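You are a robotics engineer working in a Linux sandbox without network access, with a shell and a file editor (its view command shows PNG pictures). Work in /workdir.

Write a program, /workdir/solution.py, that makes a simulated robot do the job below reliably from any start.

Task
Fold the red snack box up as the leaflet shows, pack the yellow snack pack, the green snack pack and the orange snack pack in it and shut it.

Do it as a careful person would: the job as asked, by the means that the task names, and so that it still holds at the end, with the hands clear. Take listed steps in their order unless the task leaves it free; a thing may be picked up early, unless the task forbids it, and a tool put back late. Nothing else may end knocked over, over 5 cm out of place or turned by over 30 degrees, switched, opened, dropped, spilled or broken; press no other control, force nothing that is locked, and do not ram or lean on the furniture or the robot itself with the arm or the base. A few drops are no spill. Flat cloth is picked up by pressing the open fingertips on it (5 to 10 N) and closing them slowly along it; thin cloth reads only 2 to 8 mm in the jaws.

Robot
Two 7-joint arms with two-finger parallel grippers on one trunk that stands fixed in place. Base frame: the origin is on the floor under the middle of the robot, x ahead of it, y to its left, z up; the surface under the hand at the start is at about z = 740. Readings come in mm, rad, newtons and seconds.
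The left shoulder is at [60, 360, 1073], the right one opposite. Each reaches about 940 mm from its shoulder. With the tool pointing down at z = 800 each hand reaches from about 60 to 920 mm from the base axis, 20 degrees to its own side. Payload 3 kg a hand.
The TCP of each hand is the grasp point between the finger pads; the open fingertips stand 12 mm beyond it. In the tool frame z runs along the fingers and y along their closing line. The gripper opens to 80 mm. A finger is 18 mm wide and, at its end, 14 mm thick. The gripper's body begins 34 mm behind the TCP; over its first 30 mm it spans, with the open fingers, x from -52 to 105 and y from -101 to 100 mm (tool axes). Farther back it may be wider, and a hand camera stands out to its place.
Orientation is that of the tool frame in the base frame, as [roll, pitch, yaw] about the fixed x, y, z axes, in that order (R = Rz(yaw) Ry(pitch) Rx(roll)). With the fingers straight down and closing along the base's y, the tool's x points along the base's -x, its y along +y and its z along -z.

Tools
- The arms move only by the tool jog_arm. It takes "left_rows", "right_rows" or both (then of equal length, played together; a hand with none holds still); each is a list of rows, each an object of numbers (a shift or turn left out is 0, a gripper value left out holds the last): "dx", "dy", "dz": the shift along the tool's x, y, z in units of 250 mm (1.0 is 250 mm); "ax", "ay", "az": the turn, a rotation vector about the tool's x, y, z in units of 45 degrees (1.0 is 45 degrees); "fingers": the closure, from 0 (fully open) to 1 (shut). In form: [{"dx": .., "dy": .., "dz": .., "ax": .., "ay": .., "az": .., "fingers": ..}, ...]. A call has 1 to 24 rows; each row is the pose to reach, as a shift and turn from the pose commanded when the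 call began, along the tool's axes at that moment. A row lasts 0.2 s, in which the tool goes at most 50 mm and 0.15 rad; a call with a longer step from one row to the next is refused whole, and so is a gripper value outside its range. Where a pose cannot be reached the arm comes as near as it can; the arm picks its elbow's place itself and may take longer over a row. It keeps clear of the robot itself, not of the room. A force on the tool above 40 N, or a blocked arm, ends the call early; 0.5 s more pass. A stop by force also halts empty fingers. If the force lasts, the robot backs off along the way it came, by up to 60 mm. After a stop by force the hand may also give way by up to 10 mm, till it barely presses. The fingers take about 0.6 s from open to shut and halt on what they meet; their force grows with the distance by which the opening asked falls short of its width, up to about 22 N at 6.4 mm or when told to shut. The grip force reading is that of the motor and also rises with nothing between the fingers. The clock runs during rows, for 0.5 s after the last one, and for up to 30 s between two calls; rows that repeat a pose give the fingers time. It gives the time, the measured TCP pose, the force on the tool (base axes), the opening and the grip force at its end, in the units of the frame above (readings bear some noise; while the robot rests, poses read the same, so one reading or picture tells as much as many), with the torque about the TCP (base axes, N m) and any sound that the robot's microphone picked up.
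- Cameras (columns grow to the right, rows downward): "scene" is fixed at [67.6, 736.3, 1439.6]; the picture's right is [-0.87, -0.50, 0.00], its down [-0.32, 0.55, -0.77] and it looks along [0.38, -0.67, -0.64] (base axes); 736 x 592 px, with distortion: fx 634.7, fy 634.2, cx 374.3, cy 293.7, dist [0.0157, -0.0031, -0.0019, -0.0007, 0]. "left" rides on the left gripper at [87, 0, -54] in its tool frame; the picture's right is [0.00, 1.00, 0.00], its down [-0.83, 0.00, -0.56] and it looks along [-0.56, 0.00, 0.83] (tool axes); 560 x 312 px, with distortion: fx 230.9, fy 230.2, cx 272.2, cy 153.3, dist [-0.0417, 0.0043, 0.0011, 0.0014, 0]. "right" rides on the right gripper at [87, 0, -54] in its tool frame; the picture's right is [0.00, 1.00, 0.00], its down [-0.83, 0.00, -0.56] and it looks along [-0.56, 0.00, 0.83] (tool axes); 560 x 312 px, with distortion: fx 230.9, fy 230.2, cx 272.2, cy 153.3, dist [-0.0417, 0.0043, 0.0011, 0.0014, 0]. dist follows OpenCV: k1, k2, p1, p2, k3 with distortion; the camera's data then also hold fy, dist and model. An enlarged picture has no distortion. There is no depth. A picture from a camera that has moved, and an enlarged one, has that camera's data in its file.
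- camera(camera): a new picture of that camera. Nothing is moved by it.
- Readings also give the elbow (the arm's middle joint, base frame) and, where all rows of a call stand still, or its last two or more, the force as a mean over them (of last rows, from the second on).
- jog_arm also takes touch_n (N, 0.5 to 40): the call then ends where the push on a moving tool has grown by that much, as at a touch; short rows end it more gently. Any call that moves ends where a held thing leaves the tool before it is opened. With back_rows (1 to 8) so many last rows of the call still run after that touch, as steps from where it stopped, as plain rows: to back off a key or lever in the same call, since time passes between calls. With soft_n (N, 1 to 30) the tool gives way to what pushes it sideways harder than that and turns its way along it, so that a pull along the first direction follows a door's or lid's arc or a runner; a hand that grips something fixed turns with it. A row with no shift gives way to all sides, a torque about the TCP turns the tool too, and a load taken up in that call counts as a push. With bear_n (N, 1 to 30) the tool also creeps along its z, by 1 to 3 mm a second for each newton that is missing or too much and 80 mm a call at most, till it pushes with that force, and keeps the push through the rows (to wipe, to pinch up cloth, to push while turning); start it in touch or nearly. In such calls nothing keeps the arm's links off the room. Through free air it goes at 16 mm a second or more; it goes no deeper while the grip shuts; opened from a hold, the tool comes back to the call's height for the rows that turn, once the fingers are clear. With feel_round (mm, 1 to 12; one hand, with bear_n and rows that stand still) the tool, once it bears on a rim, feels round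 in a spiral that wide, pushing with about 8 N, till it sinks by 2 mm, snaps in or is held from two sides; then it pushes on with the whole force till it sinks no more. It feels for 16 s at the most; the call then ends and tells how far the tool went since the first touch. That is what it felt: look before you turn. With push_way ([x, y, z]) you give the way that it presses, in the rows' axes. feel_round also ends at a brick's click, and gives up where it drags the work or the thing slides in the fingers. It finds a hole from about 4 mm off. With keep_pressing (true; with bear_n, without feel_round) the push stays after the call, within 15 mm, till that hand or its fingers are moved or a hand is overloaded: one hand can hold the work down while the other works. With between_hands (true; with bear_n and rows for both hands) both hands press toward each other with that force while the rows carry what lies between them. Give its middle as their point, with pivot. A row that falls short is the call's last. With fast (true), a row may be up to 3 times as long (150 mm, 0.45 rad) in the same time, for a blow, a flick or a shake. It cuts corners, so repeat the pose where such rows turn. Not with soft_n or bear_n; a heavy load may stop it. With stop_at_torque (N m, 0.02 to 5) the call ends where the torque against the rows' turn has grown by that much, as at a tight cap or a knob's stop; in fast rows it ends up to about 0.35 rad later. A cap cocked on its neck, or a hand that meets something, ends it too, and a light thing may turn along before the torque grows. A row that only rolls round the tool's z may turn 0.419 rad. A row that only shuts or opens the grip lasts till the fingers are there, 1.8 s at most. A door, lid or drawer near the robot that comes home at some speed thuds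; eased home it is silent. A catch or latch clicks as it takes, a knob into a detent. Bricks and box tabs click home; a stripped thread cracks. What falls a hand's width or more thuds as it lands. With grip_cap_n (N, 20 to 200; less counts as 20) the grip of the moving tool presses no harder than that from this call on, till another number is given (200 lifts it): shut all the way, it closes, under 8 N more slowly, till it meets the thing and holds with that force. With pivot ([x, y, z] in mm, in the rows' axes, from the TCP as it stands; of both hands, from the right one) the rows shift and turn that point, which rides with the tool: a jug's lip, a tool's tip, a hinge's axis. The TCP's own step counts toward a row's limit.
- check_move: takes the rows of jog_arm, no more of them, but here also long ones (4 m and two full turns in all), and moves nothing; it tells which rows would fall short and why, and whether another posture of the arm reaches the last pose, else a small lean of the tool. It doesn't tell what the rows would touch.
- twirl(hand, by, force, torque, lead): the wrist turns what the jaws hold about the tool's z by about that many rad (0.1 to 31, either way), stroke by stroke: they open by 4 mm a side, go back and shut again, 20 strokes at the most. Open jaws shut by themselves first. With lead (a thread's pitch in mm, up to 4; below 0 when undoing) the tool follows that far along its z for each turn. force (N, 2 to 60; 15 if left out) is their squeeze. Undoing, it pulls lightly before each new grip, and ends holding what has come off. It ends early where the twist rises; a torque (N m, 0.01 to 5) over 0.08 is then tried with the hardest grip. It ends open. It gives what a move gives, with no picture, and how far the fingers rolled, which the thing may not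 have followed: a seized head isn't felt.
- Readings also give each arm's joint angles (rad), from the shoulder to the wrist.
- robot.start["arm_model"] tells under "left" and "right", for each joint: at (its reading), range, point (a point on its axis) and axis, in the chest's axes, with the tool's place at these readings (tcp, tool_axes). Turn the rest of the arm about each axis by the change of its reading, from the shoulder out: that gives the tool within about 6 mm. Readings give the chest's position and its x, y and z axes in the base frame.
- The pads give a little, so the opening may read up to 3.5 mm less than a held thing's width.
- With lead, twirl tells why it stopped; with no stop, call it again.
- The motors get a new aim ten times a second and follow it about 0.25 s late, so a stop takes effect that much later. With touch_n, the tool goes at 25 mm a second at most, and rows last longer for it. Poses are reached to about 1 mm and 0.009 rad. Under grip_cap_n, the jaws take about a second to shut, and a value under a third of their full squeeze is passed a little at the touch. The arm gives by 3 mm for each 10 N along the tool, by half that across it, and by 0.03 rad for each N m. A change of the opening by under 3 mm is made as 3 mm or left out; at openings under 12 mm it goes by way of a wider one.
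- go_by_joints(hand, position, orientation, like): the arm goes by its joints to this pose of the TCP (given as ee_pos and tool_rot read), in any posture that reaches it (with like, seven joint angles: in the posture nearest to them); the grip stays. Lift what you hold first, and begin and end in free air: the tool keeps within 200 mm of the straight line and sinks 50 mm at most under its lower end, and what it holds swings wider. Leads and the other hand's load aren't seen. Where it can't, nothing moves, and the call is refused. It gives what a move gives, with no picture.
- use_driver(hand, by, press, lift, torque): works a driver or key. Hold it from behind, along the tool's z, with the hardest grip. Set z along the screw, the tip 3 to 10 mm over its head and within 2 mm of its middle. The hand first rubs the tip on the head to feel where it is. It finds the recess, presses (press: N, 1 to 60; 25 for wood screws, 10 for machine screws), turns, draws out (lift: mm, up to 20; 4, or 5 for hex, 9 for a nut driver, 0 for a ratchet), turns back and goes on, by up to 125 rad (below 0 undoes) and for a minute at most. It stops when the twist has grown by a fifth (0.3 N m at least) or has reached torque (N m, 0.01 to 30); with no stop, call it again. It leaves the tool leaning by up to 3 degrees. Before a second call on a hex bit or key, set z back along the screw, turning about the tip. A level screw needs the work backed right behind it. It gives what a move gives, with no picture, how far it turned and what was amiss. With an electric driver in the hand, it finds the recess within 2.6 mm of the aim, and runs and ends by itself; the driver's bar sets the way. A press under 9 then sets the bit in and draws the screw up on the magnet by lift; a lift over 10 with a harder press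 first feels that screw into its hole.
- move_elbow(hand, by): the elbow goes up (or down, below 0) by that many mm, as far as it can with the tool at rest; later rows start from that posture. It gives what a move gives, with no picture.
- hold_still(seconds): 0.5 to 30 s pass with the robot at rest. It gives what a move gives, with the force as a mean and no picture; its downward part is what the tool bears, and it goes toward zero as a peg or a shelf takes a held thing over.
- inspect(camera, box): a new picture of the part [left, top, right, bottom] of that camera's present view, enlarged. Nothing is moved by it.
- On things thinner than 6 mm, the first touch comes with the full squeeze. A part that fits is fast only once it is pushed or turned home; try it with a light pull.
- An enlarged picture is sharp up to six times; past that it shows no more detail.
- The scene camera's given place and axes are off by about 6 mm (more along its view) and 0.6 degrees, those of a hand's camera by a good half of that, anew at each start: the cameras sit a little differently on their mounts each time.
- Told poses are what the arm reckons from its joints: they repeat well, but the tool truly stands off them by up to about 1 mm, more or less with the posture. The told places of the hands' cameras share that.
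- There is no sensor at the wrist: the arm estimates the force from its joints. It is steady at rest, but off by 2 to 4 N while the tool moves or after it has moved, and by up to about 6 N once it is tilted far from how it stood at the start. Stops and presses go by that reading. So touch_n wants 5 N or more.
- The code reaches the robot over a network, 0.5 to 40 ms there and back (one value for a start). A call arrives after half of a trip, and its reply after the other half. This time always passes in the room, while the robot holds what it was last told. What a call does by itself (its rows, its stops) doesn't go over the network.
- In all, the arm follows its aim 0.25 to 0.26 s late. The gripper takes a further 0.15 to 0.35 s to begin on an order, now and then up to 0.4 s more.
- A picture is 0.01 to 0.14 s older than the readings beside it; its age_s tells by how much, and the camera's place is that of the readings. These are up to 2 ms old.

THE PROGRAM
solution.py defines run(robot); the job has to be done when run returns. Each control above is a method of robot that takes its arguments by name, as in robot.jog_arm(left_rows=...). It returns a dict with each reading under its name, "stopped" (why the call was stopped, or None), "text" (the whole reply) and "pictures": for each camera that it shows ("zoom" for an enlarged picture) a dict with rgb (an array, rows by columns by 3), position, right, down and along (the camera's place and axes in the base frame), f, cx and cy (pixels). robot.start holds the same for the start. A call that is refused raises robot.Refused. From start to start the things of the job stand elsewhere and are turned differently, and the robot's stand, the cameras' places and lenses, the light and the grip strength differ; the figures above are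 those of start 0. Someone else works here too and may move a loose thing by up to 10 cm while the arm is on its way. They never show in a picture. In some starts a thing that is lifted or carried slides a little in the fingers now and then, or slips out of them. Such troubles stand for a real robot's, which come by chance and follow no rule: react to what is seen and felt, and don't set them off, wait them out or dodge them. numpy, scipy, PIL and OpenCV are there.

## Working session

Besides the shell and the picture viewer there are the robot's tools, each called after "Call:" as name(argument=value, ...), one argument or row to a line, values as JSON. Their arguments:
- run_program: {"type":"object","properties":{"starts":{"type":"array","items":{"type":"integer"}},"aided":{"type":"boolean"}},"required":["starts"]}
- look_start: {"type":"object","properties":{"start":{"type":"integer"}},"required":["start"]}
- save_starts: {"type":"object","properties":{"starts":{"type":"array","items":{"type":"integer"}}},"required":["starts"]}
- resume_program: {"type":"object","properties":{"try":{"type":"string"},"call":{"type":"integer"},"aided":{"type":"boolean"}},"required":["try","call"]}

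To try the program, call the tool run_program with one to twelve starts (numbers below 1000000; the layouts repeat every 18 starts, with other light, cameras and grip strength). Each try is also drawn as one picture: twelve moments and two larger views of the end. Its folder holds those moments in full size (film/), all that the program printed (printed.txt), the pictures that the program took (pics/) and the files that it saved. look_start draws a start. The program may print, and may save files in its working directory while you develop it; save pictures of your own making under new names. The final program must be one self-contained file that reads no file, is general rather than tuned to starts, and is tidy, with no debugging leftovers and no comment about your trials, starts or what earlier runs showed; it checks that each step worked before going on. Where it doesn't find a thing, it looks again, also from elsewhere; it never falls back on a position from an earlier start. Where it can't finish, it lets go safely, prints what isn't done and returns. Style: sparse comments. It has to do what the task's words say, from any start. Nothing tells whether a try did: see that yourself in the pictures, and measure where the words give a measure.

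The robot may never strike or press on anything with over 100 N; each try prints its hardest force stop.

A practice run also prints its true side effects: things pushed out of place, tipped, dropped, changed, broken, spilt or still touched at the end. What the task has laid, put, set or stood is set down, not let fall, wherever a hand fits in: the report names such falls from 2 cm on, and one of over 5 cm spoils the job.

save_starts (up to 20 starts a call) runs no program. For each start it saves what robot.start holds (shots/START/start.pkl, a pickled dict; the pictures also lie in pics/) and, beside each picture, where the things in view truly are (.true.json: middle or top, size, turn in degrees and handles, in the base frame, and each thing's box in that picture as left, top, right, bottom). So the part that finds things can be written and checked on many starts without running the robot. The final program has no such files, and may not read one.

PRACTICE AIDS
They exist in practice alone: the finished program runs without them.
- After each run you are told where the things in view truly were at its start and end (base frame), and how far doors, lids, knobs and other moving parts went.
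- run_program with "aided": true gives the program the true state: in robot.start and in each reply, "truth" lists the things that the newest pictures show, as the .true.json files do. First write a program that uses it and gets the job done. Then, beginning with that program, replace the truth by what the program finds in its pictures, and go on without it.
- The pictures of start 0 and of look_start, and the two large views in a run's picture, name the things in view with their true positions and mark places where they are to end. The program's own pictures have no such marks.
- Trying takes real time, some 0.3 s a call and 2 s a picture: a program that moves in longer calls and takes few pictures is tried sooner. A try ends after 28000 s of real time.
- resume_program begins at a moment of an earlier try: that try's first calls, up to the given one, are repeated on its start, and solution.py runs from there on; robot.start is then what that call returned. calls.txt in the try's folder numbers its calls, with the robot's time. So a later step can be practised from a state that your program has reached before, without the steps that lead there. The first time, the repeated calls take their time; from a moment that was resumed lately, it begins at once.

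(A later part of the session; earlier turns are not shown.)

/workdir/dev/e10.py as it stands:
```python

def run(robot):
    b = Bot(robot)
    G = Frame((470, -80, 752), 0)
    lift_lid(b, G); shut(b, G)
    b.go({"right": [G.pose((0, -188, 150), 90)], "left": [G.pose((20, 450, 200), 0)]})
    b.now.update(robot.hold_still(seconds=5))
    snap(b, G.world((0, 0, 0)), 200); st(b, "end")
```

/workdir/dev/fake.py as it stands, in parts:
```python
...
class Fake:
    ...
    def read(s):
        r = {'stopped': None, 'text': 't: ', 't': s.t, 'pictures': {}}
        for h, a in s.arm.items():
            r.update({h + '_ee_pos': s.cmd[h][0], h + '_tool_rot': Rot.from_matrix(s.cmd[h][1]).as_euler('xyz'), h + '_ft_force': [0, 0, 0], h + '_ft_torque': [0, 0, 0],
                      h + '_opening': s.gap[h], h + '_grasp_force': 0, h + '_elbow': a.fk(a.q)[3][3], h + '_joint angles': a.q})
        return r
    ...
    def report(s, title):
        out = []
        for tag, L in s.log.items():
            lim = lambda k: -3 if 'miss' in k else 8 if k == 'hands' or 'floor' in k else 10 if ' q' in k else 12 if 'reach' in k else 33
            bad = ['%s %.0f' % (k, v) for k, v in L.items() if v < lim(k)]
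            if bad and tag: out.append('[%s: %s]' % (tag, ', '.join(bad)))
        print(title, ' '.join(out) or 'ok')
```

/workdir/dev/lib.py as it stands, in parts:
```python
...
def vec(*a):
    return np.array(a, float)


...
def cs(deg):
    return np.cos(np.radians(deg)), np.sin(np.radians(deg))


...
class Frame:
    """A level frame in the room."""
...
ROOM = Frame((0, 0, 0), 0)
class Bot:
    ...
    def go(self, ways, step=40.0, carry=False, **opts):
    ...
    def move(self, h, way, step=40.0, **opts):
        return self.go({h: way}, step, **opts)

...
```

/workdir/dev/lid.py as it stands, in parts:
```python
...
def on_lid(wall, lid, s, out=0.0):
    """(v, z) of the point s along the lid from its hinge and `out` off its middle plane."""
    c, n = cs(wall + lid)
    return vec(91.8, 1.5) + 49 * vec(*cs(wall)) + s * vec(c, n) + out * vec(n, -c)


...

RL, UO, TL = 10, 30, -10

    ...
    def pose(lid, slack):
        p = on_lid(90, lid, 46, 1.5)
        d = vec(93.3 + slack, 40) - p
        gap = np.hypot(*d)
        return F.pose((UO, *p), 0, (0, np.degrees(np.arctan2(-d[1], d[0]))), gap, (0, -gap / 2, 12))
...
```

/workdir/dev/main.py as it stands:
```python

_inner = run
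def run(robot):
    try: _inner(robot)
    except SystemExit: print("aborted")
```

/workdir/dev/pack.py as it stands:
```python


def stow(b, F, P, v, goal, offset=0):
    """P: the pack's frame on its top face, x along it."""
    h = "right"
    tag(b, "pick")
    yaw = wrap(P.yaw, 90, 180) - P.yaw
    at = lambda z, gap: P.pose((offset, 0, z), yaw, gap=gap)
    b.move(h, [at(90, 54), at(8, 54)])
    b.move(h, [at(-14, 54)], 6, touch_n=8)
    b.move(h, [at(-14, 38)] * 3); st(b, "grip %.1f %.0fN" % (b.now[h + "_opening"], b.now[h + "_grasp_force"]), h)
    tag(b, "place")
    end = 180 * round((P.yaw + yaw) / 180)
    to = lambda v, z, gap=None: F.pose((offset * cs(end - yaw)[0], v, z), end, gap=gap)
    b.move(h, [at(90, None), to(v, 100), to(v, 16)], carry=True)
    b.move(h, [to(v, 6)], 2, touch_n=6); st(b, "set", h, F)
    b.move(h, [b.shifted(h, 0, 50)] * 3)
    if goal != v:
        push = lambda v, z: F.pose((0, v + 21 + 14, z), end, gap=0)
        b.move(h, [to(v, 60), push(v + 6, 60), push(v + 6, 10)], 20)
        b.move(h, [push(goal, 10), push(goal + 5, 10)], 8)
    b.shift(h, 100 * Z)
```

```bash
cd /workdir/dev && sed -i 's/RL, UO, TL = 10, 30, -10/RL, UO, TL = 10, 40, -10/' lid.py && ./build.sh lib.py dbg.py fold.py lid.py pack.py e10.py main.py
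```

```text
(no output)
```

Call:
resume_program(
  try="042_start4",
  call=234,
  aided=true,
)

```text
start 4: the program ran to its end; ended at 511 s after 37 calls; force stops 0; side effects: none; picture: runs/044_start4/film.png
truly, at the start (base frame, mm): red snack box middle [495.0, 63.0, 753.0], turned 0.0 degrees; yellow snack pack middle [547.0, -252.0, 762.0], turned 86.0 degrees; red snack box inside top [495.0, 65.0, 755.0], turned 0.0 degrees; green snack pack middle [651.0, -264.0, 762.0], turned 78.0 degrees; orange snack pack middle [365.0, -304.0, 762.0], turned 155.0 degrees; red snack box left side middle [384.0, 63.0, 753.0], turned to 0.0 degrees (shut 90.0, open 0.0); order box board middle [495.0, 70.0, 746.0], turned -90.0 degrees; red snack box left back ear middle [384.0, 179.0, 753.0], turned to 0.0 degrees (shut 90.0, open 0.0); red snack box left front ear middle [384.0, -54.0, 753.0], turned to -0.0 degrees (shut 90.0, open 0.0); red snack box inner wall middle [495.0, -108.0, 753.0], turned to 0.0 degrees (shut 90.0, open 0.0); red snack box back wall middle [495.0, 180.0, 753.0], turned to -0.0 degrees (shut 90.0, open 0.0); red snack box front wall middle [495.0, -53.0, 753.0], turned to -0.0 degrees (shut 90.0, open 0.0); red snack box wall top middle [495.0, -81.0, 753.0], turned to -0.0 degrees (shut 90.0, open 0.0); red snack box right side middle [606.0, 64.0, 753.0], turned to 0.0 degrees (shut 90.0, open 0.0); red snack box left lid wing middle [394.0, 294.0, 753.0], turned to 0.0 degrees (shut 90.0, open 0.0); red snack box right back ear middle [606.0, 179.0, 753.0], turned to 0.0 degrees (shut 90.0, open 0.0)
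truly, at the end (base frame, mm): red snack box middle [464.0, -120.0, 753.0], turned -5.0 degrees; yellow snack pack middle [461.0, -160.0, 765.0], turned -5.0 degrees; red snack box inside top [464.0, -118.0, 755.0], turned -5.0 degrees; green snack pack middle [465.0, -118.0, 765.0], turned -5.0 degrees; orange snack pack middle [469.0, -72.0, 765.0], turned 175.0 degrees; red snack box wall top middle [456.0, -208.0, 802.0], turned to 92.0 degrees (shut 90.0, open 0.0); red snack box front wall middle [456.0, -211.0, 778.0], turned to 89.4 degrees (shut 90.0, open 0.0); red snack box inner wall middle [457.0, -204.0, 778.0], turned to 87.2 degrees (shut 90.0, open 0.0); red snack box right side middle [550.0, -127.0, 778.0], turned to 89.8 degrees (shut 90.0, open 0.0); red snack box left side middle [378.0, -112.0, 778.0], turned to 89.5 degrees (shut 90.0, open 0.0); red snack box right back ear middle [530.0, -36.0, 778.0], turned to 89.0 degrees (shut 90.0, open 0.0); red snack box left back ear middle [413.0, -26.0, 778.0], turned to 89.1 degrees (shut 90.0, open 0.0); red snack box lid flap middle [481.0, 77.0, 966.0], turned to 23.8 degrees (shut 90.0, open 0.0); red snack box back wall middle [473.0, -11.0, 771.0], turned to 44.8 degrees (shut 90.0, open 0.0); red snack box right lid wing middle [557.0, 19.0, 878.0], turned to 93.8 degrees (shut 90.0, open 0.0); red snack box left lid wing middle [395.0, 33.0, 878.0], turned to 91.8 degrees (shut 90.0, open 0.0)
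truly, parts that move: red snack box left side turns from 90 (shut) to 0 (open) degrees: 0 at the start, 0 to 90 on the way, 89.5 at the end; red snack box left back ear turns from 90 (shut) to 0 (open) degrees: 0 at the start, 0 to 90.1 on the way, 89.1 at the end; red snack box left front ear turns from 90 (shut) to 0 (open) degrees: -0 at the start, -0 to -0 on the way, -0 at the end; red snack box inner wall turns from 90 (shut) to 0 (open) degrees: 0 at the start, 0 to 87.2 on the way, 87.2 at the end; red snack box back wall turns from 90 (shut) to 0 (open) degrees: -0 at the start, -0 to 90.5 on the way, 44.8 at the end; red snack box front wall turns from 90 (shut) to 0 (open) degrees: -0 at the start, -0 to 89.4 on the way, 89.4 at the end; red snack box wall top turns from 90 (shut) to 0 (open) degrees: -0 at the start, -0 to 92 on the way, 92 at the end; red snack box right side turns from 90 (shut) to 0 (open) degrees: 0 at the start, 0 to 89.9 on the way, 89.8 at the end
pinched 3.0 t=456 [ 41.1 321.4  18.1] F[-0.8 -0.9  2.5] box 470,-80,754 y0 t0 nS=90 fS=90 nBE=89 FW=89 WT=92 IW=87 nW=92 fW=94 FL=65
46 t=458 [ 40.9 249.5 174.3] F[-0.6  1.4 -2.9] box 470,-80,754 y0 t0 fBE=89 BW=33 LID=13 FL=51
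98 t=461 [ 40.5  65.4 240.4] F[-0.9  2.6  2.6] box 469,-80,754 y0 t0 BW=87 LID=11 FL=2
back t=466 [ 40.5 231.7 182. ] F[-0.5  0.6  2.3] box 469,-80,753 y0 t0 BW=45 LID=3 FL=72
open t=467 [ 40.4 231.7 182.3] F[-2.2  0.2  0.8] box 470,-80,753 y0 t0 FL=47
dropped t=468 box 470,-80,753 y0 t0 BW=31 LID=-1 FL=36
under t=472 [ 40.6 274.7  91.3] F[-2.7  1.3 -0.7] box 470,-81,753 y0 t0 FL=41
68 t=474 [ 40.4 184.8 168.9] F[-1.7 -0.1 -2. ] box 470,-81,754 y0 t0 BW=62 LID=3 FL=36
103 t=476 [ 39.9  71.8 186.7] F[-0.6  2.  -1.4] box 470,-81,754 y0 t0 BW=90 LID=12
28 t=478 [ 40.4  39.6 164.1] F[-1.9  1.5  0.2] box 470,-81,754 y0 t0 LID=27
free t=480 box 470,-83,753 y-1 t0 
44 t=483 [ 40.4  38.8 111. ] F[-1.4  2.   0.8] box 469,-87,753 y-2 t0 LID=39
56 t=485 [39.8 49.8 80.6] F[0.  0.3 1.1] box 469,-87,753 y-2 t0 LID=50
straddle 60 t=486 [41.2 78.8 57.4] F[-2.7 -1.4  0. ] box 465,-114,753 y-4 t0 BW=86 LID=34
straddle 66 t=488 [40.5 72.9 55.6] F[-2.6 -0.6  1.3] box 464,-116,753 y-5 t0 BW=88
flap in t=492 [ -0.1 -80.2  99.6] F[-0.9 -0.6  1.7] box 464,-116,753 y-5 t0 
   elbow t=494 right swing -25 at [ 160. -201. 1340.]
tucked t=494 [ -0.  -88.4  58.7] F[-0.3 -0.8  3. ] box 464,-116,753 y-5 t0 BW=89 LID=45 FL=44
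off t=496 [  0.  -63.2 102.7] F[ 0.4 -4.3 -0.9] box 465,-118,753 y-5 t0 LID=32 FL=12
88 t=498 [ -0.3 -61.   62.5] F[-1.1 -3.3  1.6] box 465,-118,753 y-5 t0 LID=30
home t=500 [ -0.2 -59.6  50.3] F[-1.2 -0.4 -0.5] box 465,-119,753 y-5 t0 LID=36
left off t=502 box 464,-120,753 y-5 t0 BW=46 LID=21 FL=24
   elbow t=503 right swing -1 at [ 136. -332. 1389.]
right off t=503 box 464,-120,753 y-5 t0 
end t=511 box 464,-120,753 y-5 t0 nS=90 fS=90 nBE=89 fBE=89 FW=89 WT=92 IW=87 BW=45 LID=21 nW=92 fW=94 FL=24
```

```bash
cd /workdir/dev
cat > k4.py <<'E'
import sys; from fake import *
for f in ('lib.py','fold.py','lid.py','pack.py'): exec(open(f).read())
def st(*a): pass
def snap(*a,**k): pass
def tag(b,n): b.robot.tag=n
anch={'side10':lambda G:G.pose((-86.5,-62,34),90,(0,-10),0),'side0':lambda G:G.pose((-86.5,-62,34),90,(0,0),0),'front30':lambda G:G.pose((-55,-88,32),0,(-30,0),0),'front20':lambda G:G.pose((-60,-88,32),0,(-20,0),0)}
for name,A in anch.items():
 for UO,TL in ((40,-48),(55,-48)):
  for x,y in ((470,-80),(400,-30),(380,150),(566,-80)):
    r=Fake(); b=Bot(r); G=Frame((x,y,752),0)
    b.go({"left":[ROOM.pose((470,420,1000),0)],"right":[G.pose((0,-88,120),0)]})
    b.move('right',[A(G)])
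    def at(a, lean, d=18, gap=0):
        lid = min(a / 2, 9)
        return G.pose((UO, *(on_lid(a - lid, lid, 173) + d * vec(*cs(90 - lean)))), 0, (0, lean), gap)
    b.move('left',[at(0,25,100)]); tag(b,'l')
    b.move('left',[at(a,np.interp(a,(0,98),(25,TL))) for a in range(0,100,7)])
    r.report('%s UO %d at %d %d'%(name,UO,x,y))
E
python3 k4.py
```

```text
side10 UO 40 at 470 -80 [l: arms 25, Rarm-Lhand 25]
side10 UO 40 at 400 -30 [l: arms 25, Rarm-Lhand 25]
side10 UO 40 at 380 150 [l: arms 25, Rarm-Lhand 25]
side10 UO 40 at 566 -80 [l: arms 25, Rarm-Lhand 25, L reach 12]
side10 UO 55 at 470 -80 [l: Rarm-Lhand 29]
side10 UO 55 at 400 -30 [l: Rarm-Lhand 29]
side10 UO 55 at 380 150 [l: Rarm-Lhand 29]
side10 UO 55 at 566 -80 [l: Rarm-Lhand 29, L reach 2]
side0 UO 40 at 470 -80 [l: arms 2, Rarm-Lhand -17]
side0 UO 40 at 400 -30 [l: arms 2, Rarm-Lhand -17]
side0 UO 40 at 380 150 [l: arms 2, Rarm-Lhand -17]
side0 UO 40 at 566 -80 [l: arms 2, Rarm-Lhand -17, L reach 12]
side0 UO 55 at 470 -80 [l: arms 14, Rarm-Lhand -8]
side0 UO 55 at 400 -30 [l: arms 15, Rarm-Lhand -8]
side0 UO 55 at 380 150 [l: arms 15, Rarm-Lhand -8]
side0 UO 55 at 566 -80 [l: arms 15, Rarm-Lhand -8, L reach 2]
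front30 UO 40 at 470 -80 [l: R q7 0, R miss -61]
front30 UO 40 at 400 -30 [l: R q7 0, R miss -62]
front30 UO 40 at 380 150 [l: R q7 0, R miss -27]
front30 UO 40 at 566 -80 [l: L reach 12, R q7 0, R miss -37]
front30 UO 55 at 470 -80 [l: R q7 0, R miss -61]
front30 UO 55 at 400 -30 [l: R q7 0, R miss -62]
front30 UO 55 at 380 150 [l: R q7 0, R miss -27]
front30 UO 55 at 566 -80 [l: L reach 2, R q7 0, R miss -37]
front20 UO 40 at 470 -80 [l: R q7 0, R miss -19]
front20 UO 40 at 400 -30 [l: R q7 0, R miss -30]
front20 UO 40 at 380 150 [l: R q7 3]
front20 UO 40 at 566 -80 [l: L reach 12]
front20 UO 55 at 470 -80 [l: R q7 0, R miss -19]
front20 UO 55 at 400 -30 [l: R q7 0, R miss -30]
front20 UO 55 at 380 150 [l: R q7 3]
front20 UO 55 at 566 -80 [l: L reach 2]
```

```bash
cd /workdir/dev && ls -la && cat build.sh && cat lib.py
```

```text
total 140
drwxr-xr-x 2 agent agent 4096 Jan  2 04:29 .
drwxr-xr-x 8 agent agent 4096 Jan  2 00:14 ..
-rwxr-xr-x 1 agent agent   93 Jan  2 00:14 build.sh
-rw-r--r-- 1 agent agent 5591 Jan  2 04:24 dbg.py
-rw-r--r-- 1 agent agent  988 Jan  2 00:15 e1.py
-rw-r--r-- 1 agent agent  285 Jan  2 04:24 e10.py
-rw-r--r-- 1 agent agent 1582 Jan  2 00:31 e2.py
-rw-r--r-- 1 agent agent  199 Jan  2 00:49 e3.py
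-rw-r--r-- 1 agent agent 2041 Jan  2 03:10 e4.py
-rw-r--r-- 1 agent agent  298 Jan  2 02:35 e5.py
-rw-r--r-- 1 agent agent 1289 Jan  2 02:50 e6.py
-rw-r--r-- 1 agent agent  199 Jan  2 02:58 e7.py
-rw-r--r-- 1 agent agent  606 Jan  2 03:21 e8.py
-rw-r--r-- 1 agent agent  385 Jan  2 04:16 e9.py
-rw-r--r-- 1 agent agent 6713 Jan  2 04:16 fake.py
-rw-r--r-- 1 agent agent 4884 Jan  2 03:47 fold.py
-rw-r--r-- 1 agent agent 4115 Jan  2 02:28 fold_t.py
-rw-r--r-- 1 agent agent  617 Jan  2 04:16 k1.py
-rw-r--r-- 1 agent agent  694 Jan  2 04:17 k2.py
-rw-r--r-- 1 agent agent  490 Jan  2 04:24 k3.py
-rw-r--r-- 1 agent agent  996 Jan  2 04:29 k4.py
-rw-r--r-- 1 agent agent 5106 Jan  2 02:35 lib.py
-rw-r--r-- 1 agent agent 5383 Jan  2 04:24 lid.py
-rw-r--r-- 1 agent agent   93 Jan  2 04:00 main.py
-rw-r--r-- 1 agent agent  873 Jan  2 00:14 mont.py
-rw-r--r-- 1 agent agent  986 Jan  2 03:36 pack.py
-rw-r--r-- 1 agent agent 1642 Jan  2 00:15 util.py
#!/bin/bash
cd /workdir/dev; cat "$@" > ../solution.py; python3 -m py_compile ../solution.py
import numpy as np
import cv2
from scipy.spatial.transform import Rotation as Rot

np.set_printoptions(precision=1, suppress=True, linewidth=200)
X, Y, Z = np.eye(3)
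DOWN = np.diag([-1.0, 1.0, -1.0])
HANDS = ("left", "right")
MID_YAW = {"left": -80.0, "right": 80.0}
TIP = np.array([0.0, 0.0, 12.0])


def vec(*a):
    return np.array(a, float)


def turn(axis, deg):
    axis = np.asarray(axis, float)
    return Rot.from_rotvec(axis / np.linalg.norm(axis) * np.radians(deg)).as_matrix()


def cs(deg):
    return np.cos(np.radians(deg)), np.sin(np.radians(deg))


def wrap(deg, mid=0.0, period=360.0):
    return (deg - mid + period / 2) % period - period / 2 + mid


def attitude(yaw, lean=(0, 0)):
    """Fingers down, turned by yaw, the wrist leaning by `lean` degrees towards x and y."""
    return Rot.from_rotvec(np.radians([-lean[1], lean[0], 0])).as_matrix() @ turn(Z, yaw) @ DOWN


def yaw_lean(R, hand):
    up = -R[:, 2]
    s = np.hypot(up[0], up[1])
    lean = up[:2] / max(s, 1e-9) * np.degrees(np.arctan2(s, up[2]))
    M = Rot.from_rotvec(np.radians([lean[1], -lean[0], 0])).as_matrix() @ R @ DOWN
    return vec(wrap(np.degrees(np.arctan2(M[1, 0], M[0, 0])), MID_YAW[hand]), *lean)


def apart(a, b):
    return np.linalg.norm(a[0] - b[0]) + 100 * np.linalg.norm(a[1] - b[1])


class Frame:
    """A level frame in the room."""

    def __init__(self, origin, yaw):
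        self.o, self.yaw, self.R = np.array(origin, float), float(yaw), turn(Z, yaw)

    def world(self, p):
        return self.o + np.asarray(p, float) @ self.R.T

    def local(self, p):
        return (np.asarray(p, float) - self.o) @ self.R

    def sub(self, origin, yaw):
        return Frame(self.world(origin), self.yaw + yaw)

    def pose(self, p, yaw=0, lean=(0, 0), gap=None, tip=TIP):
        """The tool pose that puts the tool's point `tip` at p."""
        R = self.R @ attitude(yaw, lean)
        return self.world(p) - R @ np.asarray(tip, float), R, gap


ROOM = Frame((0, 0, 0), 0)


class Bot:
    def __init__(self, robot):
        self.robot = robot
        self.now = dict(robot.start)
        self.cmd = {h: self.pose(h) for h in HANDS}

    def pose(self, h):
        return (np.array(self.now[h + "_ee_pos"], float),
                Rot.from_euler("xyz", self.now[h + "_tool_rot"]).as_matrix())

    def point(self, h, tip=TIP):
        p, R = self.pose(h)
        return p + R @ np.asarray(tip, float)

    def force(self, h):
        return np.array(self.now[h + "_ft_force"], float)

    def sync(self, h):
        self.cmd[h] = self.pose(h)

    def rows(self, h, poses):
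        p0, R0 = self.cmd[h]
        out = []
        for p, R, gap in poses:
            shift = R0.T @ (p - p0) / 250
            spin = Rot.from_matrix(R0.T @ R).as_rotvec() / (np.pi / 4)
            row = dict(zip(("dx", "dy", "dz", "ax", "ay", "az"), map(float, (*shift, *spin))))
            if gap is not None:
                row["fingers"] = float(np.clip(1 - gap / 80, 0, 1))
            out.append(row)
        return out

    def path(self, h, way, step):
        p0, R0 = self.cmd[h]
        a0 = yaw_lean(R0, h)
        out = []
        for p, R, gap in way:
            a = yaw_lean(R, h)
            n = int(max(1, np.ceil(np.linalg.norm(p - p0) / step), np.ceil(np.linalg.norm(a - a0) / 7.5)))
            for k in np.arange(1, n + 1) / n:
                ak = a0 + (a - a0) * k
                out.append((p0 + (p - p0) * k, attitude(ak[0], ak[1:]), gap))
            p0, a0 = p, a
        return out

    def go(self, ways, step=40.0, carry=False, **opts):
        paths = {h: self.path(h, w, step) for h, w in ways.items()}
        n = max(len(v) for v in paths.values())
        paths = {h: v + [v[-1]] * (n - len(v)) for h, v in paths.items()}
        i = 0
        while i < n:
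            part = {h: v[i:i + 24] for h, v in paths.items()}
            self.now.update(self.robot.jog_arm(**{h + "_rows": self.rows(h, v) for h, v in part.items()}, **opts))
            self.trace(part, opts)
            for h, v in part.items():
                self.cmd[h] = v[-1][:2]
            trouble = self.now["stopped"] or ("out of reach" if "out of reach" in self.now["text"] else None)
            if trouble:
                for h in paths:
                    self.sync(h)
                if carry or "held thing left" not in trouble:
                    return trouble
                ahead = {h: v[i:] for h, v in paths.items()}
                i += max(1, min(min(range(len(v)), key=lambda k: apart(v[k], self.cmd[h])) for h, v in ahead.items()))
            else:
                i += 24
        return None

    def move(self, h, way, step=40.0, **opts):
        return self.go({h: way}, step, **opts)

    def shifted(self, h, by, gap=None):
        return self.cmd[h][0] + np.asarray(by, float), self.cmd[h][1], gap

    def shift(self, h, by, step=40.0, gap=None, **opts):
        return self.move(h, [self.shifted(h, by, gap)], step, **opts)

    def touch(self, h, by, force=6, step=2.0):
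        return self.shift(h, by, step, touch_n=force)

    def trace(self, part, opts):
        pass
```

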